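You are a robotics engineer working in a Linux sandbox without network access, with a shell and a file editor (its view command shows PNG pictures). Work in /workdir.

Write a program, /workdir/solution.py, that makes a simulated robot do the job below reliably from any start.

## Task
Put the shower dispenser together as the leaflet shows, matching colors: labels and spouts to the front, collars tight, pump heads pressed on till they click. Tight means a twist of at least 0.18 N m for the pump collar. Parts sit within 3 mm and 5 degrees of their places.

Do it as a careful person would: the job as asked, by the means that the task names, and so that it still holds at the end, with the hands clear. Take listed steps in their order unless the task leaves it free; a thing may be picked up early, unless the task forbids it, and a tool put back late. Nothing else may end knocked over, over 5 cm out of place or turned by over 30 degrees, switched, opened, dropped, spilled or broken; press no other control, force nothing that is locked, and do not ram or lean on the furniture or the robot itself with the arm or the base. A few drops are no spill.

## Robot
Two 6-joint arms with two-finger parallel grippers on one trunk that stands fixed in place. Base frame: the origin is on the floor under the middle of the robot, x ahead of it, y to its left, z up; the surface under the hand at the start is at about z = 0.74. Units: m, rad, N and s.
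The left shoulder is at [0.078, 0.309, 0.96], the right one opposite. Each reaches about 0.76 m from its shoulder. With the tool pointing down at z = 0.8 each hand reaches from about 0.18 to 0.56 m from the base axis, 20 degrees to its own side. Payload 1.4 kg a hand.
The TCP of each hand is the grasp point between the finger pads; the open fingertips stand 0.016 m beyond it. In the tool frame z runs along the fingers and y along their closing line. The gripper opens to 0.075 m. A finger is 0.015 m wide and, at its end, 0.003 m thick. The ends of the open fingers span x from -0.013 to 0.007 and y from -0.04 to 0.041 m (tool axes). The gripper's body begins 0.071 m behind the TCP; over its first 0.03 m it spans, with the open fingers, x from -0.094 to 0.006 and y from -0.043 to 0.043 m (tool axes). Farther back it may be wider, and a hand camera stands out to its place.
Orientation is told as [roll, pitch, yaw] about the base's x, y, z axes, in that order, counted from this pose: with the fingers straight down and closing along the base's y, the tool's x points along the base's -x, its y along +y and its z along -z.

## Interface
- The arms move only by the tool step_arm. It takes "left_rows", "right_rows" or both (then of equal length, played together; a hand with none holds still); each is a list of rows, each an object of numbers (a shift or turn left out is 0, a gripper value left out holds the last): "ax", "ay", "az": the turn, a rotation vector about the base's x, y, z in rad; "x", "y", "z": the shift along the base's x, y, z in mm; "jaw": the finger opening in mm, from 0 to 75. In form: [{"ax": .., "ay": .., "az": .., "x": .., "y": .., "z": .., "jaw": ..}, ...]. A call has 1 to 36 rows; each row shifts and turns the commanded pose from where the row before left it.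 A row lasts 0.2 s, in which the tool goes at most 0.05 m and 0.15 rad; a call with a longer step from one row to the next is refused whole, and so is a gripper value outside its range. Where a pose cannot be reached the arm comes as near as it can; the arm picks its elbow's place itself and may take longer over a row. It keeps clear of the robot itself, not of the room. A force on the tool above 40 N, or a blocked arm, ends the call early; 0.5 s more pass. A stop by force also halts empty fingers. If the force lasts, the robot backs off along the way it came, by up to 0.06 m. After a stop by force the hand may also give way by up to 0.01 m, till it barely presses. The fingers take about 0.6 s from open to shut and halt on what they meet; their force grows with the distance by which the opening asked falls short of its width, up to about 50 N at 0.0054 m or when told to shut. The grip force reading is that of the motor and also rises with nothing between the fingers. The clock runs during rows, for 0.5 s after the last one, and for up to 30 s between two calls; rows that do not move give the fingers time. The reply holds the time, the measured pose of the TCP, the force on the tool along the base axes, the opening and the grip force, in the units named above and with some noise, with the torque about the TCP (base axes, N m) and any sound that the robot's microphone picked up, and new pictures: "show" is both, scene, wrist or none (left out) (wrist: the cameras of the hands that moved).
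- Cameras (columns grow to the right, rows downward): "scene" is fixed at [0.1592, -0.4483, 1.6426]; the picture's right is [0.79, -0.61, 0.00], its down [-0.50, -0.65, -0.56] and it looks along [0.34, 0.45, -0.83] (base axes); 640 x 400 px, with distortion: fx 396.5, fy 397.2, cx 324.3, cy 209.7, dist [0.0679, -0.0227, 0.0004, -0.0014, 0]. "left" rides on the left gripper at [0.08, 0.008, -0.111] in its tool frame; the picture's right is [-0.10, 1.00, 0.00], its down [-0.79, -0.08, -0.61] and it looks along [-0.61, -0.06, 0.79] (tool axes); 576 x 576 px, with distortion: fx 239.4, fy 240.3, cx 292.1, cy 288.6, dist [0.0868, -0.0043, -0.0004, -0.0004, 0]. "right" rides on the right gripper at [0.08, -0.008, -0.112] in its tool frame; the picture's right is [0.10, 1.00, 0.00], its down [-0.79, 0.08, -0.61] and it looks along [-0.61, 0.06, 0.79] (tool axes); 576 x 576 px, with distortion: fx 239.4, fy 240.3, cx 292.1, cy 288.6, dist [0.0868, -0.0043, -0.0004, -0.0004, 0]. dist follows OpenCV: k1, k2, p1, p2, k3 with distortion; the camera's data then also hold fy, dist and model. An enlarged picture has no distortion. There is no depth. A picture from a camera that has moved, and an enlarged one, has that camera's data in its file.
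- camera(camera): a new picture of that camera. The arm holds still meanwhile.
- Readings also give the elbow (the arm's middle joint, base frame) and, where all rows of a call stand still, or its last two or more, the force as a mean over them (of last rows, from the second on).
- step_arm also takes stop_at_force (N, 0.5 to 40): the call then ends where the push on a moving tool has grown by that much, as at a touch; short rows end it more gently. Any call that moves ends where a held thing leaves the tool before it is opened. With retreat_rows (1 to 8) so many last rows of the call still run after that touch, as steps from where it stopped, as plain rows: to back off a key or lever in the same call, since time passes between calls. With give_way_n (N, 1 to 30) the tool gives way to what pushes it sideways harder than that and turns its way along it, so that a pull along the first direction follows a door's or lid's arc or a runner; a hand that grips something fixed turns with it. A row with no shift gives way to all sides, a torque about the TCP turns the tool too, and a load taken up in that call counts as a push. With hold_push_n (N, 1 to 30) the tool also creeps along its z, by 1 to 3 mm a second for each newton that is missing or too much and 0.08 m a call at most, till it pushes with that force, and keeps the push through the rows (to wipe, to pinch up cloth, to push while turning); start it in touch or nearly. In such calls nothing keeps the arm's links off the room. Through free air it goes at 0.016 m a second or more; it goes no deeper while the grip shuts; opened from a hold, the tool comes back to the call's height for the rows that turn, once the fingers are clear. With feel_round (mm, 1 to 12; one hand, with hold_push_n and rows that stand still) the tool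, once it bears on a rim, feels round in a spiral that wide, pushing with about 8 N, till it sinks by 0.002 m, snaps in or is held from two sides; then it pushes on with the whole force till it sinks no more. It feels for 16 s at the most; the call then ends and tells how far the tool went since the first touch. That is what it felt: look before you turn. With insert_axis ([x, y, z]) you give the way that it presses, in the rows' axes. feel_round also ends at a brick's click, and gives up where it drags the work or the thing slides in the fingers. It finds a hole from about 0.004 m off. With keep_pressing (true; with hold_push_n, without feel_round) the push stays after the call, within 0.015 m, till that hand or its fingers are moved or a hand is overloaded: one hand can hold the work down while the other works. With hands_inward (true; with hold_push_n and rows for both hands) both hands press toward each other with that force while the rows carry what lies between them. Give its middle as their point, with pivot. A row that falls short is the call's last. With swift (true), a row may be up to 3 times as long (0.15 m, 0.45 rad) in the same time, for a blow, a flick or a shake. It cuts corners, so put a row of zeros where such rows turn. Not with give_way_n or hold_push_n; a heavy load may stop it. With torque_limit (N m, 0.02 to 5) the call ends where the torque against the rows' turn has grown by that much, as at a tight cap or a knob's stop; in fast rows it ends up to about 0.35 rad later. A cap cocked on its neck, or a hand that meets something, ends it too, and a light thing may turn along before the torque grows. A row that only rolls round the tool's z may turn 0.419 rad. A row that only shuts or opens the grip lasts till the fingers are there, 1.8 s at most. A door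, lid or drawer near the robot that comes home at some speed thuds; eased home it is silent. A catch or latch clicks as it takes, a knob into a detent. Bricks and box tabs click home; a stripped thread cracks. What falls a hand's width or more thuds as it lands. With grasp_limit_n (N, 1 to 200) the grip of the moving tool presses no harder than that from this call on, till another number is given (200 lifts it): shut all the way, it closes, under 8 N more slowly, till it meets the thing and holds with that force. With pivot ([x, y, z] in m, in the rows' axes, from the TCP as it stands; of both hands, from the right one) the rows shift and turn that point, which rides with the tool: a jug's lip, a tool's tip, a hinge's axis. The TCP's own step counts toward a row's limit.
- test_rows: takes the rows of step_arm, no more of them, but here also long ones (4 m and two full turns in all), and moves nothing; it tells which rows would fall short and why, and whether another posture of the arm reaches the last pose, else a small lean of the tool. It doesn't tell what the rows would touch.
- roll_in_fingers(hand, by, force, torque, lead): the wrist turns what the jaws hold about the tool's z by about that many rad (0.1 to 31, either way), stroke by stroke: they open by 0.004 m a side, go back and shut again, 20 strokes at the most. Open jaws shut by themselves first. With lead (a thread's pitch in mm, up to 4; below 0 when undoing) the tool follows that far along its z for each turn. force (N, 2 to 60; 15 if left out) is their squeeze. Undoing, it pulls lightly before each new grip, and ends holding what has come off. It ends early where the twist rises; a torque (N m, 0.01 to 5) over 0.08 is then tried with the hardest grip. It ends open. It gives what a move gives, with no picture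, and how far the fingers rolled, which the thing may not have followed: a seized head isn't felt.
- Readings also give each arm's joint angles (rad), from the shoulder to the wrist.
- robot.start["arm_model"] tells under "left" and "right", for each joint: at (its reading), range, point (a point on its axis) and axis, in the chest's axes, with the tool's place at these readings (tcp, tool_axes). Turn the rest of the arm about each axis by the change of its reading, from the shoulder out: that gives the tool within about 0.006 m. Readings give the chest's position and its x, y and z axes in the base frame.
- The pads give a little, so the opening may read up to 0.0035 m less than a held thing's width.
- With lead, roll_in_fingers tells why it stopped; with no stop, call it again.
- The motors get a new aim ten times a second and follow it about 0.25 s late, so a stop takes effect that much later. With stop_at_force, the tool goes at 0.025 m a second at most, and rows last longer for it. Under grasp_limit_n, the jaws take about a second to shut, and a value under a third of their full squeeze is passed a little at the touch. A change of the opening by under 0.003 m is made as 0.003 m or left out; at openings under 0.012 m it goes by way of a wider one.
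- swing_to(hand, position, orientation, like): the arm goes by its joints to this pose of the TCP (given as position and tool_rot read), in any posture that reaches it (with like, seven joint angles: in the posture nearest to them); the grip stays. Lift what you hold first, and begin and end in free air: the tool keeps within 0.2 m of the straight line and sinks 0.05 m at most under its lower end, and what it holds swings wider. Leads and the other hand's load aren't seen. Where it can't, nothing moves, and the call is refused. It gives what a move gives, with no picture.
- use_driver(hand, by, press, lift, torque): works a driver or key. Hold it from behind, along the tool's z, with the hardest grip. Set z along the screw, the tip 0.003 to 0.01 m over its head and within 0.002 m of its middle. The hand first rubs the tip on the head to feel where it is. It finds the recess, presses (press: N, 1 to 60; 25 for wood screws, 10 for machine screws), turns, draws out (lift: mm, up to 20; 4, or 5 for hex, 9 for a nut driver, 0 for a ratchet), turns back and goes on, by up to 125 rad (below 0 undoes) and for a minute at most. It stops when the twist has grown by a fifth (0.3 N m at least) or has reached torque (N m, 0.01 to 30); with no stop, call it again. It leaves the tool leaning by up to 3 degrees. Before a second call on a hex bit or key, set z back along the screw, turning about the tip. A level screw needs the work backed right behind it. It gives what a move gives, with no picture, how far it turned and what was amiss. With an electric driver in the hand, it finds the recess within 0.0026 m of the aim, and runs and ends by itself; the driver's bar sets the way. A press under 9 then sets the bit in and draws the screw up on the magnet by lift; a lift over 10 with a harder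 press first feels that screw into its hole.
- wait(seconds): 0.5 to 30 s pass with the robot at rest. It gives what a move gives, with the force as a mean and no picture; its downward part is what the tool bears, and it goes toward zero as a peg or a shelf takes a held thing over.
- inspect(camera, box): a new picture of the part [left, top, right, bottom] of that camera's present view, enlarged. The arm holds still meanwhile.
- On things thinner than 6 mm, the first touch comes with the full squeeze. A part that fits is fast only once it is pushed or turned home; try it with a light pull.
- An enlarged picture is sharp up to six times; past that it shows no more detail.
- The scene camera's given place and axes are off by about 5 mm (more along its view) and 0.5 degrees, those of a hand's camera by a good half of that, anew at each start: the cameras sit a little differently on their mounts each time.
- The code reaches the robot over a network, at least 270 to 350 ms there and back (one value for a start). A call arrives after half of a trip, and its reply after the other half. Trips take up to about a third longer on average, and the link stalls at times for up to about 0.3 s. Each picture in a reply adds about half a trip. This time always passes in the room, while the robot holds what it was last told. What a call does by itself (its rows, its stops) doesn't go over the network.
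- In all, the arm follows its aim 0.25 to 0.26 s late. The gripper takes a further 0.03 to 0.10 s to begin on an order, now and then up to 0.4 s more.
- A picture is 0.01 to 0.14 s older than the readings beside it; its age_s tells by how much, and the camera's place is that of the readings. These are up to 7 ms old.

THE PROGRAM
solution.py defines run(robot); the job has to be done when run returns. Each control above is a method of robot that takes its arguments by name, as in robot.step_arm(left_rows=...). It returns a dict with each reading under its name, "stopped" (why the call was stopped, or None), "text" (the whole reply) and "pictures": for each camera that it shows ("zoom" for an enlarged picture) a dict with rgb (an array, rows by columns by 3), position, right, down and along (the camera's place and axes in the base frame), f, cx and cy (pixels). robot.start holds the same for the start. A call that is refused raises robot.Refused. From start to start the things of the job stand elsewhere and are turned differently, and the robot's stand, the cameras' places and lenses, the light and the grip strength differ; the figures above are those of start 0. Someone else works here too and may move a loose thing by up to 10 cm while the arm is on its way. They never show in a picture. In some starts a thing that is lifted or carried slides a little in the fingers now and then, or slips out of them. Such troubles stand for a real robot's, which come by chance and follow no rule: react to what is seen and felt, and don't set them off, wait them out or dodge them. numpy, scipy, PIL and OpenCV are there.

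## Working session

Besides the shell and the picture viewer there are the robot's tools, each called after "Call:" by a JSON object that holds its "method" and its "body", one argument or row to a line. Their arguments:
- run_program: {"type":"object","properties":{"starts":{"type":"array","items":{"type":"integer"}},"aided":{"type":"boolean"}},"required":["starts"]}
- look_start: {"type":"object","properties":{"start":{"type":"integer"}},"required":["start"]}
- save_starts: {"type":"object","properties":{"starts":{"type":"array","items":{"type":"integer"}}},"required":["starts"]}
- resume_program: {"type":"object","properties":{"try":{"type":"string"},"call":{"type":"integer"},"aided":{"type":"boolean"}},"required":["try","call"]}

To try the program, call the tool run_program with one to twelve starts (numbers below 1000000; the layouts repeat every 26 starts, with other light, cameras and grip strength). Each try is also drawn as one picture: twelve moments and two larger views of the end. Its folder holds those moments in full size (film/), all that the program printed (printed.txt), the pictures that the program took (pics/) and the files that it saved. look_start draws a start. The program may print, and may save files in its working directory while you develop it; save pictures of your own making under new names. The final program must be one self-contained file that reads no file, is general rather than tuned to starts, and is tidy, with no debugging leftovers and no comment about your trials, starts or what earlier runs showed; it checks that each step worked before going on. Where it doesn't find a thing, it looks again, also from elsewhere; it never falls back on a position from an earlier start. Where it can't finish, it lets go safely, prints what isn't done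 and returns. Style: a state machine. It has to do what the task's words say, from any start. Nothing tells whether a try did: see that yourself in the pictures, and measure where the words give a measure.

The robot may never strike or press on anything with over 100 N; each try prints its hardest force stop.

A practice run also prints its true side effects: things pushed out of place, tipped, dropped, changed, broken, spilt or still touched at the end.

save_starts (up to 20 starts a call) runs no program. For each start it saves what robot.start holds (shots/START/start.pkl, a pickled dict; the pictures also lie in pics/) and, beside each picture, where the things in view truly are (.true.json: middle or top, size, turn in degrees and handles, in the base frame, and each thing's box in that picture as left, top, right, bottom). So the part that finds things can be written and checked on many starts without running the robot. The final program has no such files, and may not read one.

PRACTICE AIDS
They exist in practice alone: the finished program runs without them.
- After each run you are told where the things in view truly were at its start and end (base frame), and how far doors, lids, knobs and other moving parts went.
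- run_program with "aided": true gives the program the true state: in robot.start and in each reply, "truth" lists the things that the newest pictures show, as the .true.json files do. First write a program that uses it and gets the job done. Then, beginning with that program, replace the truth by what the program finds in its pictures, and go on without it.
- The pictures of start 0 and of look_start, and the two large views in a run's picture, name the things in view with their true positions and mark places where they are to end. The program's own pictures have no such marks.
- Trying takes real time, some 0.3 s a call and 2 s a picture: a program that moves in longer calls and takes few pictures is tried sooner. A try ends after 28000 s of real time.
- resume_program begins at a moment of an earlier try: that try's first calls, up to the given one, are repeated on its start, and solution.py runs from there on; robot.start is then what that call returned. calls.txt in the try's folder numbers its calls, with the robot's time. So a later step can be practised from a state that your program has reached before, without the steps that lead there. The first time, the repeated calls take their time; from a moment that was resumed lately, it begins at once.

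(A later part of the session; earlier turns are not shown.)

```bash
cd /workdir; cat src/a_geometry.py src/b_shapes.py src/f_parts.py
```

```text
"""Puts the shower dispenser together.

The readings of the arms are some degrees off and their joints stick, so the program keeps one joint estimate of
the arms' errors and of all parts. Every picture corrects it by matching the parts' outlines. A state machine takes
the parts through the leaflet's steps and checks each of them before it goes on.

Units are m, rad and N; shapes are given in mm. A pose is a 4 x 4 matrix, a twist is (shift, turn).
"""
from dataclasses import dataclass, field
from functools import lru_cache
from itertools import permutations

import cv2
import numpy as np
from scipy.spatial.transform import Rotation

MM = 1e-3
DEG = np.pi / 180
X, Y, Z = 0, 1, 2
TABLE, MAT = 0.740, 0.748


# ------------------------------------------------------------------------------------------------- rigid motions

def shift(x=0.0, y=0.0, z=0.0):
    """Translations; arrays give a stack of them."""
    T = np.tile(np.eye(4), np.broadcast(x, y, z).shape + (1, 1))
    T[..., X, 3], T[..., Y, 3], T[..., Z, 3] = x, y, z
    return T


def turn(axis, angle):
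    """Rotations about a coordinate axis; an array gives a stack of them."""
    T = np.tile(np.eye(4), np.shape(angle) + (1, 1))
    a, b = (axis + 1) % 3, (axis + 2) % 3
    T[..., a, a] = T[..., b, b] = np.cos(angle)
    T[..., b, a], T[..., a, b] = np.sin(angle), -np.sin(angle)
    return T


def pose(R, p):
    T = shift(*p)
    T[:3, :3] = R
    return T


def inverse(T):
    return np.linalg.inv(T)


def apply(T, points):
    return points @ np.swapaxes(T[..., :3, :3], -1, -2) + T[..., None, :3, 3]


def skew(v):
    return np.cross(np.eye(3), np.asarray(v)[..., None, :])


def rotvec(T):
    return Rotation.from_matrix(T[..., :3, :3]).as_rotvec()


def sweep(w):
    """Maps a twist's linear part to the shift that it gives while it turns by w."""
    a, W = max(np.linalg.norm(w), 1e-4), skew(w)
    return np.eye(3) + (1 - np.cos(a)) / a ** 2 * W + (a - np.sin(a)) / a ** 3 * W @ W


def motion(twist):
    return pose(Rotation.from_rotvec(twist[3:]).as_matrix(), sweep(twist[3:]) @ twist[:3])


def twist_of(T):
    w = rotvec(T)
    return np.r_[np.linalg.solve(sweep(w), T[:3, 3]), w]


def adjoint(T):
    R = T[:3, :3]
    return np.block([[R, skew(T[:3, 3]) @ R], [np.zeros((3, 3)), R]])


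def length(v):
    return np.linalg.norm(v, axis=-1)


def unit(v):
    return v / (length(v)[..., None] + 1e-30)


def ramp(value, zero, one):
    return np.clip((value - zero) / (one - zero), 0, 1)


def spread(shifts, turns):
    """Standard deviations of a twist, from mm and degrees."""
    return np.r_[np.ones(3) * shifts * MM, np.ones(3) * turns * DEG]


# ---------------------------------------------------------------------------------------------------- kinematics

SIDES = {'left': 1.0, 'right': -1.0}
DOWN = turn(Y, np.pi)
UPPER_ARM, FOREARM, WRIST = 0.264, np.array([0.245, 0.0, 0.06]), 0.074
TCP = np.array([0.044, 0.0, 0.1663])
ELBOW_BEND = np.arctan2(FOREARM[Z], FOREARM[X])
AXES = (Z, Y, Y, Y, X, Z)
LINKS = (np.eye(4), shift(x=0.02), shift(z=UPPER_ARM) @ turn(Y, -np.pi / 2), shift(*FOREARM) @ turn(Y, -np.pi / 2),
         shift(z=-WRIST), np.eye(4))
LOWEST = np.array([-1.9, -1.536, ELBOW_BEND + 0.2, -1.536, -1.536, -2.059])
HIGHEST = np.array([1.9, 2.059, 2.8, 1.536, 1.536, 2.059])


def chain(base, q):
    """The frames of the six joints and of the tool, for joint angles of shape (..., 6)."""
    frames = [base]
    for k, (link, axis) in enumerate(zip(LINKS, AXES)):
        frames.append(frames[-1] @ link @ turn(axis, q[..., k]))
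    return np.stack(frames[1:] + [frames[-1] @ DOWN @ shift(*TCP)], -3)


def joint_twists(frames):
    """The twist that each joint gives the tool, as the columns of a matrix."""
    axes = frames[np.arange(6), :3, AXES]
    return np.c_[np.cross(frames[:6, :3, 3], axes), axes].T


def joints_for(base, tool):
    """Joint angles for tool poses. Out of reach the elbow's angle goes on falling, beyond its limit."""
    T = inverse(base) @ tool
    wrist = T[..., :3, 3] - T[..., :3, :3] @ TCP
    yaw = np.arctan2(wrist[..., Y], wrist[..., X])
    M = turn(Z, -yaw) @ T @ DOWN
    pitch = np.arctan2(M[..., X, Z], M[..., Z, Z])
    out = np.hypot(wrist[..., X], wrist[..., Y]) - LINKS[1][X, 3] + WRIST * np.sin(pitch)
    up = wrist[..., Z] + WRIST * np.cos(pitch)
    fore = length(FOREARM)
    cosine = (out ** 2 + up ** 2 - UPPER_ARM ** 2 - fore ** 2) / (2 * UPPER_ARM * fore)
    bend = np.arccos(np.clip(cosine, -1, 1)) - np.maximum(cosine - 1, 0)
    shoulder = np.arctan2(out, up) - np.arctan2(fore * np.sin(bend), UPPER_ARM + fore * np.cos(bend))
    elbow = bend + ELBOW_BEND
    return np.stack([yaw, shoulder, elbow, pitch + np.pi - shoulder - elbow, -np.arcsin(np.clip(M[..., Y, Z], -1, 1)),
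                     np.arctan2(M[..., Y, X], M[..., Y, Y])], -1)


def leaning(heading, lean):
    """The tool's orientation with a level closing line, leaning from straight down towards the heading."""
    return turn(Z, heading) @ turn(Y, -np.asarray(lean)) @ DOWN


# -------------------------------------------------------------------------------------------------------- shapes

def ring(x0, x1, y0, y1, z, r=0.0, steps=4):
    """The counter-clockwise outline of a level rectangle with corners of radius r."""
    a = np.linspace(0, np.pi / 2, steps if r else 1) + np.arange(4)[:, None] * np.pi / 2
    x = np.array([[x1 - r], [x0 + r], [x0 + r], [x1 - r]]) + r * np.cos(a)
    y = np.array([[y1 - r], [y1 - r], [y0 + r], [y0 + r]]) + r * np.sin(a)
    return np.c_[x.ravel(), y.ravel(), np.full(a.size, z)]


def centred(x, y, z, r=0.0):
    return ring(-x, x, -y, y, z, r)


def lathe(*profile, y=0.0, steps=28):
    a = np.arange(steps) * 2 * np.pi / steps
    return [np.c_[max(r, 0.01) * np.cos(a), y + max(r, 0.01) * np.sin(a), np.full(steps, z)] for r, z in profile]


def closed(*rings):
    first, last = (0.999 * r.mean(0) + 0.001 * r for r in (rings[0], rings[-1]))
    return [first, *rings, last]


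def block(x0, x1, y0, y1, z0, z1, r=0.0):
    return closed(ring(x0, x1, y0, y1, z0, r), ring(x0, x1, y0, y1, z1, r))


class Shape:
    """A surface made of lofts, each a list of equally long rings. Solids give edges and take up room, details
    give only edges, and fillers only hide what is behind them."""

    def __init__(self, solids, details=(), fillers=()):
        ends, normals, triangles = [], [], []
        for k, loft in enumerate([*solids, *details, *fillers]):
            V = np.array(loft, float) * MM
            W = np.roll(V, -1, 1)
            N = unit(np.cross(W[1:] - V[:-1], V[1:] - W[:-1]))
            triangles += [np.stack([V[:-1], W[:-1], W[1:]], 2), np.stack([V[:-1], W[1:], V[1:]], 2)]
            if k < len(solids) + len(details):
                ends += [np.stack([V[1:-1], W[1:-1]], 2), np.stack([V[:-1], V[1:]], 2)]
                normals += [np.stack([N[:-1], N[1:]], 2), np.stack([np.roll(N, 1, 1), N], 2)]
        self.ends = np.vstack([e.reshape(-1, 2, 3) for e in ends])
        self.normals = np.vstack([n.reshape(-1, 2, 3) for n in normals])
        self.sharp = (self.normals[:, 0] * self.normals[:, 1]).sum(1) < 0.5
        t = np.vstack([t.reshape(-1, 3, 3) for t in triangles])
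        self.triangles = t[length(np.cross(t[:, 1] - t[:, 0], t[:, 2] - t[:, 0])) > 2e-7]
        self.pieces = [np.vstack(loft) * MM for loft in solids]
        low, high = (np.array([f(piece, 0) for piece in self.pieces]) for f in (np.min, np.max))
        self.middles, self.halves = (low + high) / 2, (high - low) / 2
        diagonal = np.array([np.abs(p - m)[:, :2].sum(1).max() for p, m in zip(self.pieces, self.middles)])
        self.corners = np.minimum((self.halves[:, :2].sum(1) - diagonal) / (2 - 2 ** 0.5), self.halves[:, :2].min(1))
        self.centre = (low.min(0) + high.max(0)) / 2
        self.radius = length(np.vstack(self.pieces) - self.centre).max()
        grids = [np.meshgrid(*[np.linspace(a, b, int((b - a) / 0.03) + 2) for a, b in zip(*box)])
                 for box in zip(low, high)]
        self.points = np.vstack([np.stack(g, -1).reshape(-1, 3) for g in grids])

    def distance(self, points):
        """How far points of the shape's frame are from its solids; negative inside."""
        d = np.abs(points[..., None, :] - self.middles) - self.halves
        x, y = d[..., X] + self.corners, d[..., Y] + self.corners
        side = np.hypot(np.maximum(x, 0), np.maximum(y, 0)) + np.minimum(np.maximum(x, y), 0) - self.corners
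        return (np.hypot(np.maximum(side, 0), np.maximum(d[..., Z], 0))
                + np.minimum(np.maximum(side, d[..., Z]), 0)).min(-1)


PITCH, SOCKET_X, FLOOR, BLOCK_TOP = 68.0, 25.5, 8.0, 36.0
SHOULDER, NECK_TOP, FLANGE, STEM_TOP = 106.3, 129.0, 108.0, 144.0
SOCKETS = (-PITCH, 0.0, PITCH)


def holder_shape():
    half, top = 26.7, BLOCK_TOP
    solids = [[centred(61.5, 106, 0, 4), centred(62.5, 107, 0, 4), centred(62.5, 107, FLOOR, 4)],
              [ring(-12.5, 61.5, -104, 104, FLOOR, 4), ring(-11.5, 62.5, -107, 107, FLOOR, 4),
               ring(-11.5, 62.5, -107, 107, top, 4), ring(-10.5, 61.5, -106, 106, top, 4)],
              block(-62.5, -55.2, -107, 107, FLOOR, 13), block(-55.2, -11.5, 97.3, 107, FLOOR, 13.7),
              block(-55.2, -11.5, -107, -97.3, FLOOR, 13.7)]
    sockets = [[ring(SOCKET_X - h, SOCKET_X + h, y - h, y + h, z, 2)
                for h, z in ((half + 1, top), (half, top), (half, FLOOR), (half - 1, FLOOR))] for y in SOCKETS]
    walls = [(-106, -PITCH - 27.2), (27.2 - PITCH, -27.2), (27.2, PITCH - 27.2), (PITCH + 27.2, 106)]
    fillers = [block(-61.5, 61.5, -106, 106, 0, FLOOR - 0.1), block(-10.5, SOCKET_X - 27.2, -106, 106, 1, top - 0.1),
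               block(SOCKET_X + 27.2, 61.5, -106, 106, 1, top - 0.1)]
    return Shape(solids, sockets, fillers + [block(-10.5, 61.5, a, b, 1, top - 0.1) for a, b in walls])


def bottle_shape():
    body = closed(*[centred(h, h, z, r) for h, z, r in ((24.5, 0, 3.3), (25.6, 0.4, 4), (26, 1.5, 4.3), (26, 103, 4.3),
                                                        (25.2, 105.3, 4), (23.5, SHOULDER, 3.3))])
    neck = lathe((12, SHOULDER), (12, 118), (12.4, 119.5), (12.4, 127), (11.4, NECK_TOP), (8.4, NECK_TOP), (8.4, 107))
    return Shape([body, neck])


def pump_shape():
    return Shape([lathe((0, 0), (1.3, 0), (2.45, 2.5), (2.45, 67), steps=12),
                  lathe((2.45, 67), (7.05, 77), (7.05, FLANGE)),
                  lathe((7.05, FLANGE), (11.45, FLANGE), (11.45, 111), (7, 111)),
                  lathe((7, 111), (7, 123), (6, 125), (4, 125)),
                  lathe((4, 125), (4, 142), (3, STEM_TOP), (0, STEM_TOP), steps=20)])


def head_shape():
    body = lathe((0, 0), (11, 0), (11, 12), (12.4, 16), (12.4, 21.5), (11.95, 22.55), (10.9, 23), (0, 23))
    spout = closed(*[ring(k - 3.95, 3.95 - k, 15.4 + k, 22.2 - k, x, 1.7 - k)[:, [2, 0, 1]]
                     for x, k in ((-46, 1.4), (-45.4, 0.45), (-44.3, 0), (-11.5, 0))])
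    return Shape([body, spout])


def trough_shape():
    shape = Shape([closed(centred(19, 94, 0, 3), centred(20.5, 95.5, 1.5, 4.5), centred(20.5, 95.5, 15, 4.5),
                          centred(18.5, 93.5, 15, 3), centred(18.5, 93.5, 2, 3))])
    shape.sharp[:] = False
    return shape


def yoke_shape():
    plate = [centred(21, 99, 0), centred(22, 100, 0), centred(22, 100, 6), centred(21, 99, 6)]
    holes = [lathe((14.6, 6), (13.6, 6), (13.6, 0), (14.6, 0), y=y) for y in SOCKETS]
    bars = [(-99.5, -PITCH - 14), (14 - PITCH, -14), (14, PITCH - 14), (PITCH + 14, 99.5)]
    fillers = [block(-21.5, 21.5, a, b, 0.1, 5.9) for a, b in bars]
    return Shape([plate], holes, fillers + [block(a, a + 7.5, -99.5, 99.5, 0.1, 5.9) for a in (-21.5, 14)])


def rack_shape():
    return Shape([block(-20, 20, -90, 90, 111, 119), block(-20, 20, 80, 90, 0, 111), block(-20, 20, -90, -80, 0, 111)])


def collar_shape():
    return Shape([lathe((12.6, 15), (12.6, 0), (15.4, 0), (15.7, 0.6), (15.7, 18), (7.5, 18), (7.5, 15), (12.6, 15))])


@lru_cache(maxsize=64)
def hand_shape(jaw):
    """The fingers at an opening in mm, and the gripper's body, in the tool's frame."""
    h = jaw / 2
    cuts = ((-61, -91.3, 5.2, 3, 33), (-31.1, -48.1, 5.2, 2.3, 15.8), (-11, -28.9, 5.2, 0.7, 7.7),
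            (11.9, -9.3, 7.4, 0, 1.9), (14.9, -4.5, 4.9, 0, 2))
    shape = Shape([closed(*[ring(a, b, h + inner, h + outer, z) for z, a, b, inner, outer in cuts]),
                   closed(*[ring(a, b, -h - outer, -h - inner, z) for z, a, b, inner, outer in cuts])],
                  fillers=[block(-94, 8, -38 - h, 38 + h, -100, -57), block(-75, -13, -31, 31, -200, -100)])
    shape.sharp[:] = False
    return shape


FINGER_BALLS = np.array([(x, y, z, r) for xs, y, z, r in (
    ((3.5, -2), 1, 13.5, 2.5), ((3.5, -5, -12), 2, 4, 3), ((2.5, -10, -22), 4, -8, 4), ((0, -16, -32), 7, -22, 6.5),
    ((-3, -25, -48), 11, -38, 10), ((-9, -33, -56, -78), 17, -58, 16)) for x in xs]) * MM
BODY_BALLS = np.array([(x, y, -82, 17) for x in (-9, -44, -79) for y in (-28, 0, 28)] + [
    (-44, 0, -110, 33), (-44, 0, -140, 33), (-44, 0, -166, 45), (20, 2, -118, 7), (55, 5, -120, 7),
    (88, 8.5, -122.5, 17)]) * MM
TIPS, FINGERS = 16, 2 * len(FINGER_BALLS)


def hand_balls(jaw, side):
    """Balls (x, y, z, radius) that fill a hand, from the fingertips back."""
    finger = FINGER_BALLS + [0, jaw / 2, 0, 0]
    return np.vstack([np.stack([finger, finger * [1, -1, 1, 1]], 1).reshape(-1, 4), BODY_BALLS * [1, side, 1, 1]])


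# ----------------------------------------------------------------------------------------------------- the parts

PAD = 6 * MM
OVER_RIM, OVER_WAY = 4.5 * MM, 14 * MM
ALL_ROUND = np.arange(0, 360, 10)


def grips(point, headings, leans, width, merit=0.0, slant=0.0):
    """Tool poses in a part's frame that have the pads at a point, the widths they close on, and their merits."""
    heading, lean = (a.ravel() * DEG for a in np.meshgrid(headings, leans))
    tools = shift(*np.array(point) * MM) @ turn(Y, slant * DEG) @ leaning(heading, lean) @ shift(z=-PAD)
    return tools, np.full(len(tools), width * MM), np.full(len(tools), merit)


@dataclass
class Rest:
    """A way to lie on the table: the pose at yaw 0, the yaws to try in a search and how well the pose then holds."""
    pose: np.ndarray
    yaws: np.ndarray
    sigma: np.ndarray


def standing(yaws=(0,), height=0.0, sigma=(0.4, 0.25)):
    return Rest(shift(z=height * MM), np.array(yaws) * DEG, spread([60, 60, sigma[0]], [sigma[1], sigma[1], 8]))


def lying(height, tilt=90, sigma=(6, 6)):
    return Rest(shift(z=height * MM) @ turn(Y, tilt * DEG), np.arange(0, 360, 15) * DEG,
                spread([60, 60, sigma[0]], [sigma[1], sigma[1], 8]))


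@dataclass(eq=False)
class Kind:
    """A kind of part."""
    shape: Shape
    size: float                     # of the spot that it makes in a picture
    support: float                  # the share of its outline that a picture has to show to find it
    rests: list                     # the ways in which it may lie, the usual one first
    holds: list = field(default_factory=list)       # sets of grips, the best first
    yaws: tuple = (0,)              # at which it may be put in its place
    rims: tuple = ((0, 1),)         # on its way down: the heights at which it meets one, and its leeway there, in mm
    lift: float = 0.05              # how far it is lifted straight up
    drop: float = 0.0               # how far over its place it may be let go
    aside: tuple = (0, 0)           # how far it keeps to the back at its last rim and at its first one, in mm

    def __post_init__(self):
        self.entry = self.rims[0][0] * MM + OVER_WAY
        self.needed = max(0.31, 0.72 * self.support)        # to see it where it is expected
        self.round = len(self.yaws) > 2
        self.foot = self.shape.points[self.shape.points[:, Z] < MM]
        if self.holds:
            self.grips, self.widths, self.merits = (np.concatenate(column) for column in zip(*self.holds))
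            self.usual = np.nonzero((self.merits == 0) & (self.grips[:, Z, Z] < -0.6))[0][::3]


UPRIGHT, ANY_LEAN = np.arange(-12, 80, 6), np.arange(-135, 180, 7.5)
SQUARE, FULL_TURN = (0, 90, 180, 270), range(0, 360, 20)
HOLDER = Kind(holder_shape(), 0.12, 0.46, [standing(range(-40, 41, 8), sigma=(0.2, 0.05))])
RACK = Kind(rack_shape(), 0.07, 0.42, [standing(range(-24, 25, 8), sigma=(0.2, 0.05))])
TROUGH = Kind(trough_shape(), 0.06, 0.5, [standing(range(0, 180, 6))],
              [grips((x, 0, 18.5), (90, 270), UPRIGHT, 2) for x in (-19.5, 19.5)], (0, 180), ((28, 2.5), (6, 1.3)),
              aside=(0.5, -4.5))
BOTTLE = Kind(bottle_shape(), 0.07, 0.42, [standing(range(0, 90, 10), sigma=(4, 3)), lying(26, sigma=(6, 5)),
                                           lying(14, 72)],
              [grips((0, 0, 123), ALL_ROUND, ANY_LEAN, 24)]
              + [grips((0, 0, z), SQUARE, ANY_LEAN, 52, -0.7) for z in (30, 55, 85)], (0,), ((28, 1.2),))
YOKE = Kind(yoke_shape(), 0.06, 0.46, [standing(range(0, 180, 6), 12, (3, 0.4)), standing(range(0, 180, 6))],
            [grips((0, y, 8 - abs(slant) / 4), (90, 270), np.arange(-48, 60, 6), 44, -abs(y) / 300 - (slant / 12) ** 2, slant)
             for y in (0, -34, 34) for slant in (0, -7, 7, -14, 14, -17, 17)], (0, 180), ((22.7, 1.3),), drop=0.008)
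PUMP = Kind(pump_shape(), 0.025, 0.4, [lying(2.5, 85, (3, 2))],
            [grips((0, 0, 126), ALL_ROUND, UPRIGHT, 14), grips((0, 0, 122), ALL_ROUND, ANY_LEAN, 14, -1.5)],
            FULL_TURN, ((108, 3),), 0.125)
COLLAR = Kind(collar_shape(), 0.03, 0.34, [standing()], [grips((0, 0, 15), ALL_ROUND, UPRIGHT, 31)], FULL_TURN,
              ((42, 3), (8, 1.2)))
HEAD = Kind(head_shape(), 0.028, 0.44, [standing(range(0, 360, 15))],
            [grips((0, 0, 19), [h for h in ALL_ROUND if abs(np.cos(h * DEG)) > 0.6], UPRIGHT, 25)], (0,), ((10, 0.9),))


class Thing(Frame):
    def __init__(self, belief, name, kind, tint):
        super().__init__(belief, Room, np.eye(4), spread(1, 1))
        self.name, self.kind, self.shape, self.tint = name, kind, kind.shape, tint
        self.known = False
        self.label = np.zeros(4)

    @property
    def points(self):
        return apply(self.pose, self.shape.points)

    @property
    def centre(self):
        return apply(self.pose, self.shape.centre[None])[0]

    @property
    def tilt(self):
        return np.arccos(np.clip(self.pose[Z, Z], -1, 1))

    @property
    def bearers(self):
        """The things that this one rides on, the nearest first."""
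        return [self.parent] + self.parent.bearers if isinstance(self.parent, Thing) else []

    @property
    def mislabelled(self):
        """Whether the label has been seen on another face than the one at -x."""
        return self.label.max() > self.label[0] + 0.5

    def face_label(self):
        if self.mislabelled:
            k = int(np.argmax(self.label))
            self.rename(turn(Z, k * np.pi / 2))
            self.label = np.roll(self.label, -k)
```

```bash
cd /workdir; cat src/g_world.py src/d_belief.py
```

```text
# ----------------------------------------------------------------------------------------------------- the world

BOARD_IN_RACK, BOARD_IN_HOLDER = shift(-0.11, 0.26), shift(-0.045)
BOARD_HALF, TABLE_AREA = np.array([0.16, 0.39]), np.array([[-0.21, -0.52], [0.36, 0.56]])
LEAFLET = shift(0.18, 0.01) @ turn(Y, 24 * DEG), Shape([block(0, 80, -215, 215, 0, 290)])
TRAY = shift(0.25, 0.39), Shape([block(0, 330, -100, 100, -8, 12)])
PLATFORM = np.eye(4), Shape([block(-300, 150, -420, 420, 500, 950)])


class World:
    """What is known of the arms and the things, and how pictures add to it."""

    def __init__(self, start):
        self.belief = belief = Belief()
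        self.arms = [Arm(belief, name, start) for name in SIDES]
        self.holder, self.rack = Thing(belief, 'holder', HOLDER, 'wood'), Thing(belief, 'rack', RACK, 'wood')
        self.trough, self.yoke = Thing(belief, 'trough', TROUGH, 'white'), Thing(belief, 'yoke', YOKE, 'wood')
        self.bottles = [Thing(belief, colour + ' bottle', BOTTLE, colour) for colour in COLOURS]
        self.heads = [Thing(belief, colour + ' head', HEAD, colour) for colour in COLOURS]
        self.pumps = [Thing(belief, f'pump {k}', PUMP, 'white') for k in (1, 2, 3)]
        self.collars = [Thing(belief, f'collar {k}', COLLAR, 'black') for k in (1, 2, 3)]
        self.things = [self.holder, self.rack, *self.bottles, self.yoke, self.trough, *self.pumps, *self.collars,
                       *self.heads]

    @property
    def board(self):
        return self.rack.pose @ BOARD_IN_RACK if self.rack.known else self.holder.pose @ BOARD_IN_HOLDER

    def other(self, arm):
        return self.arms[arm is self.arms[0]]

    def known(self, *but):
        return [thing for thing in self.things if thing not in but and all(t.known for t in [thing, *thing.bearers])]

    def carried(self, thing):
        return any(arm.held is thing for arm in self.arms)

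    def ground(self, points, border=0.0):
        """The height of the mat or the table under points."""
        if not (self.rack.known or self.holder.known):
            return np.full(points.shape[:-1], MAT)
        on_board = (np.abs(apply(inverse(self.board), points)[..., :2]) < BOARD_HALF + border).all(-1)
        return np.where(on_board, MAT, TABLE)

    def on_table(self, points):
        if not (self.rack.known or self.holder.known):
            return np.ones(points.shape[:-1], bool)
        xy = apply(inverse(self.board), points)[..., :2]
        return ((xy > TABLE_AREA[0]) & (xy < TABLE_AREA[1])).all(-1)

    def bodies(self, but=None):
        """The poses and shapes of all that may hide a thing."""
        return ([(thing.pose, thing.shape) for thing in self.known(but)]
                + [(arm.pose, hand_shape(round(arm.width / MM))) for arm in self.arms])

    def blockers(self, camera, but=None):
        view = inverse(camera.pose)
        return np.vstack([apply(view @ T, shape.triangles) for T, shape in self.bodies(but)])

    def match(self, picture, thing):
        """Matches a thing's outline where it is thought to be."""
        T, J = self.belief.relative(picture.camera, thing)
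        return register(picture, thing.shape, thing.tint, T, J @ self.belief.cov @ J.T,
                        self.blockers(picture.camera, thing))

    def match_guess(self, picture, thing, T, rest):
        """Matches a thing's outline from a guessed pose, of which only the place in the picture is sure."""
        seen, J = inverse(picture.camera.pose) @ T, adjoint(inverse(T)) @ picture.camera.jacobian()
        A = adjoint(pose(T[:3, :3].T, thing.shape.centre))
        cov = J @ self.belief.cov @ J.T + (A * rest.sigma ** 2) @ A.T + 1e-12 * np.eye(6)
        across = skew(unit(apply(seen, thing.shape.centre[None])[0])) @ seen[:3, :3]
        H = np.c_[across, -across @ skew(thing.shape.centre)] / (0.002 + 0.04 * thing.shape.radius)
        return register(picture, thing.shape, thing.tint, seen, np.linalg.inv(np.linalg.inv(cov) + H.T @ H),
                        self.blockers(picture.camera, thing))

    def check(self, picture, thing):
        """Corrects the estimate by a thing in a picture, if it is there. Gives the match."""
        match = self.match(picture, thing)
        if match.points >= 20 and match.support > thing.kind.needed:
            self.belief.learn(picture.camera, thing, match.T, match.info, match.pull)
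        return match

    def watch(self, pictures, things, insist=()):
        """Corrects the estimate by some things in some pictures. Gives, for each picture and thing, 1 if it is there,
        -1 if it is not, and 0 if that can't be seen. To insist on a thing is to allow, where the outlines fit badly,
        that it has slid or that the arms are farther off than they use to be."""
        def worth(matches):
            return sum(max(m.support * (m.points >= 20), thing.kind.needed - 0.03) for (_, thing), m in matches.items())

        before = self.belief.save()
        matches = {(picture, thing): self.check(picture, thing) for picture in pictures for thing in things}
        if insist and any(m.points >= 20 and m.support < 0.52 for m in matches.values()):
            first = self.belief.save()
            self.belief.restore(before)
            self.doubt(insist)
            wider = {pair: self.check(*pair) for pair in sorted(matches, key=lambda pair: -matches[pair].points)}
            if worth(wider) > worth(matches) + 0.08:
                matches = wider
            else:
                self.belief.restore(first)
        seen = {pair: np.sign(m.support - pair[1].kind.needed) * (m.points >= 20) for pair, m in matches.items()}
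        for (picture, thing), there in seen.items():
            if there > 0:
                self.read_label(picture, thing)
        return np.array([[seen[picture, thing] for thing in things] for picture in pictures])

    def doubt(self, things):
        for thing in dict.fromkeys([thing, *thing.bearers][-1] for thing in things):
            if self.carried(thing):
                pads = apply(inverse(thing.local), np.array([[0, 0, PAD]]))[0]
                thing.loosen(spread([4, 0.5, 4], [2, 9, 2]), thing.parent.pose, pads)
            else:
                thing.loosen(spread([5, 5, 0.1], [0.05, 0.05, 3]), about=thing.shape.centre)
        for arm in self.arms:
            arm.posture.loosen(2)

    def check_mount(self, picture, arm):
        """Finds from the fingers' outline where the camera sits on its hand."""
        T, J = self.belief.relative(arm.camera, arm)
        shape = hand_shape(round(arm.width / MM))
        match = register(picture, shape, 'black', T, J @ self.belief.cov @ J.T, np.zeros((0, 3, 3)))
        if match.support > 0.36:
            self.belief.learn(arm.camera, arm, match.T, 0.3 * match.info, 0.3 * match.pull)

    def guesses(self, chart, kind, middle, radius):
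        """Poses on the table at which a chart may show a kind of thing, the likeliest first."""
        found = []
        for rest in kind.rests:
            centre = apply(rest.pose, kind.shape.centre[None])[0]
            for spot in chart.spots(middle, radius, MAT + centre[Z], kind.size):
                poses = (shift(*spot[:2], self.ground(spot[None], 0.01)[0]) @ turn(Z, rest.yaws)
                         @ shift(*-centre[:2]) @ rest.pose)
                fits = chart.overlay(kind.shape, poses, 0.008 + 0.7 * kind.shape.radius)
                found += [(score, T, rest) for score, T in sorted(fits, key=lambda fit: -fit[0])[:2]]
        found.sort(key=lambda guess: -guess[0])
        return [guess for guess in found[:6] if guess[0] > max(0.3, 0.6 * found[0][0])]

    def search(self, picture, thing, middle, radius):
        """Looks for a thing on the table round a point. Tells whether it was found."""
        def allowed(places):
            return self.on_table(places) if thing.tint in HUES else self.ground(places, -0.006) == MAT

        chart, best = Chart(picture, thing.tint, self.bodies(thing), allowed), None
        for _, T, rest in self.guesses(chart, thing.kind, middle, radius):
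            match = self.match_guess(picture, thing, T, rest)
            there = picture.camera.pose @ match.T
            centre = apply(there, thing.shape.centre[None])
            score = chart.overlay(thing.shape, there[None], 0.0)[0][0]
            free = all(o.shape.distance(apply(inverse(o.pose), centre))[0] > 0.004 for o in self.known(thing))
            whole = picture.inside(picture.project(apply(match.T, thing.shape.points))).mean() > 0.75
            if (free and whole and match.points >= 40 and match.support > thing.kind.support and score > 0.38
                    and (best is None or score + match.support > best[0])):
                best = score + match.support, T, rest, match
        if best is None:
            return False
        _, T, rest, match = best
        thing.restart(Room, T, rest.sigma, thing.shape.centre)
        thing.known, thing.label = True, np.zeros(4)
        self.belief.learn(picture.camera, thing, match.T, match.info, match.pull)
        self.read_label(picture, thing)
        return True

    def read_dots(self, picture):
        """How much of each colour shows on the floor of each socket."""
        spots = np.array([[(SOCKET_X + r * np.cos(a), y + r * np.sin(a), FLOOR) for r in (3, 7, 11) for a in range(6)]
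                          for y in SOCKETS]) * MM
        uv = picture.project(apply(inverse(picture.camera.pose) @ self.holder.pose, spots))
        return np.array([(sample(picture.likeness(colour), uv) * picture.inside(uv)).mean(1) for colour in COLOURS])

    def read_label(self, picture, bottle):
        """Gathers which face of a bottle has the label."""
        if bottle.kind is not BOTTLE:
            return
        T = inverse(picture.camera.pose) @ bottle.pose
        label = [(-26, y, z) for y in (-14, 0, 14) for z in (50, 60, 70, 80, 89)]
        bare = [(-26, y, z) for y in (-14, 0, 14) for z in (12, 22, 33, 99)]
        blockers = self.blockers(picture.camera, bottle)
        for k in range(4):
            face = T @ turn(Z, k * np.pi / 2)
            P = apply(face, np.array(label + bare) * MM)
            uv = picture.project(P)
            seen = picture.inside(uv) & (unit(P) @ face[:3, X] > 0.2) & ~hidden(P, blockers)
            like = sample(picture.likeness(bottle.tint), uv[:, None])[:, 0]
            on, off = like[:len(label)][seen[:len(label)]], like[len(label):][seen[len(label):]]
            if len(on) >= 5 and len(off) >= 3 and off.mean() > 0.6:
                bottle.label[k] += np.clip(5 * (off.mean() - on.mean() - 0.4), -1, 1)


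# ------------------------------------------------------------------------------------------------- the estimate

class Belief:
    """A Kalman filter over the small errors of everything that is estimated, six numbers for each."""

    def __init__(self):
        self.cov = np.zeros((0, 0))
        self.members = []

    def add(self, member, sigma):
        self.cov = np.pad(self.cov, (0, 6))
        self.cov[-6:, -6:] = np.diag(sigma ** 2)
        self.members.append(member)
        return slice(len(self.cov) - 6, len(self.cov))

    def save(self):
        return self.cov.copy(), [dict(vars(member)) for member in self.members]

    def restore(self, saved):
        self.cov = saved[0].copy()
        for member, values in zip(self.members, saved[1]):
            vars(member).update(values)

    def relative(self, a, b):
        """The pose of frame b in frame a, and how the errors twist it."""
        return inverse(a.pose) @ b.pose, adjoint(inverse(b.pose)) @ (b.jacobian() - a.jacobian())

    def learn(self, a, b, T, info, pull=0.0):
        """Takes in a measurement of the pose of frame b in frame a."""
        x = np.zeros(len(self.cov))
        for _ in range(3):
            now, J = self.relative(a, b)
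            gain = self.cov @ J.T @ np.linalg.inv(np.eye(6) + info @ J @ self.cov @ J.T)
            step = gain @ (pull - info @ (twist_of(inverse(T) @ now) - J @ x)) - x
            x += step
            for member in self.members:
                member.correct(step[member.slot])
        self.cov -= gain @ (info @ J @ self.cov)
        self.cov = (self.cov + self.cov.T) / 2


class JointErrors:
    def __init__(self, belief, sigma):
        self.belief, self.sigma, self.value = belief, sigma, np.zeros(6)
        self.slot = belief.add(self, sigma)

    def correct(self, step):
        self.value = self.value + step

    def loosen(self, times):
        self.belief.cov[self.slot, self.slot] += np.diag((times * self.sigma) ** 2)

    def fade(self, kept):
        """Keeps only this share of what is known of each error."""
        cov = self.belief.cov
        self.value = self.value * kept
        cov[self.slot] *= kept[:, None]
        cov[:, self.slot] *= kept
        cov[self.slot, self.slot] += np.diag(self.sigma ** 2 * (1 - kept ** 2))


class Room:
    """The frame that all others hang on."""
    pose = np.eye(4)

    @staticmethod
    def jacobian():
        return 0.0


class Frame:
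    """An estimated pose that rides on a parent frame."""

    def __init__(self, belief, parent, local, sigma):
        self.belief, self.parent, self.local = belief, parent, local
        self.slot = belief.add(self, sigma)

    @property
    def pose(self):
        return self.parent.pose @ self.local

    def jacobian(self):
        J = np.zeros((6, len(self.belief.cov)))
        J[:, self.slot] = adjoint(self.pose)
        return J + self.parent.jacobian()

    def correct(self, step):
        self.local = self.local @ motion(step)

    def cov_along(self, axes, sigma, about=(0, 0, 0)):
        """The covariance of a twist whose deviations are given along other axes, about a point of this frame."""
        A = adjoint(pose(self.pose[:3, :3].T @ axes[:3, :3], about))
        return (A * sigma ** 2) @ A.T

    def loosen(self, sigma, axes=Room.pose, about=(0, 0, 0)):
        self.belief.cov[self.slot, self.slot] += self.cov_along(axes, sigma, about)

    def restart(self, parent, T, sigma, about=(0, 0, 0)):
        """Forgets what was known, and takes the frame to be at the pose T."""
        self.parent, self.local = parent, inverse(parent.pose) @ T
        self.belief.cov[self.slot] = self.belief.cov[:, self.slot] = 0
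        self.loosen(sigma, about=about)

    def hang_on(self, parent):
        """Lets the frame ride on another parent from now on, with all that is known of it."""
        self.local, J = self.belief.relative(parent, self)
        self.parent = parent
        cov = self.belief.cov
        cov[self.slot] = J @ cov
        cov[:, self.slot] = cov @ J.T

    def rename(self, change):
        """Turns the frame within its thing, by one of the thing's symmetries."""
        A, cov = adjoint(inverse(change)), self.belief.cov
        self.local = self.local @ change
        cov[self.slot] = A @ cov[self.slot]
        cov[:, self.slot] = cov[:, self.slot] @ A.T
```

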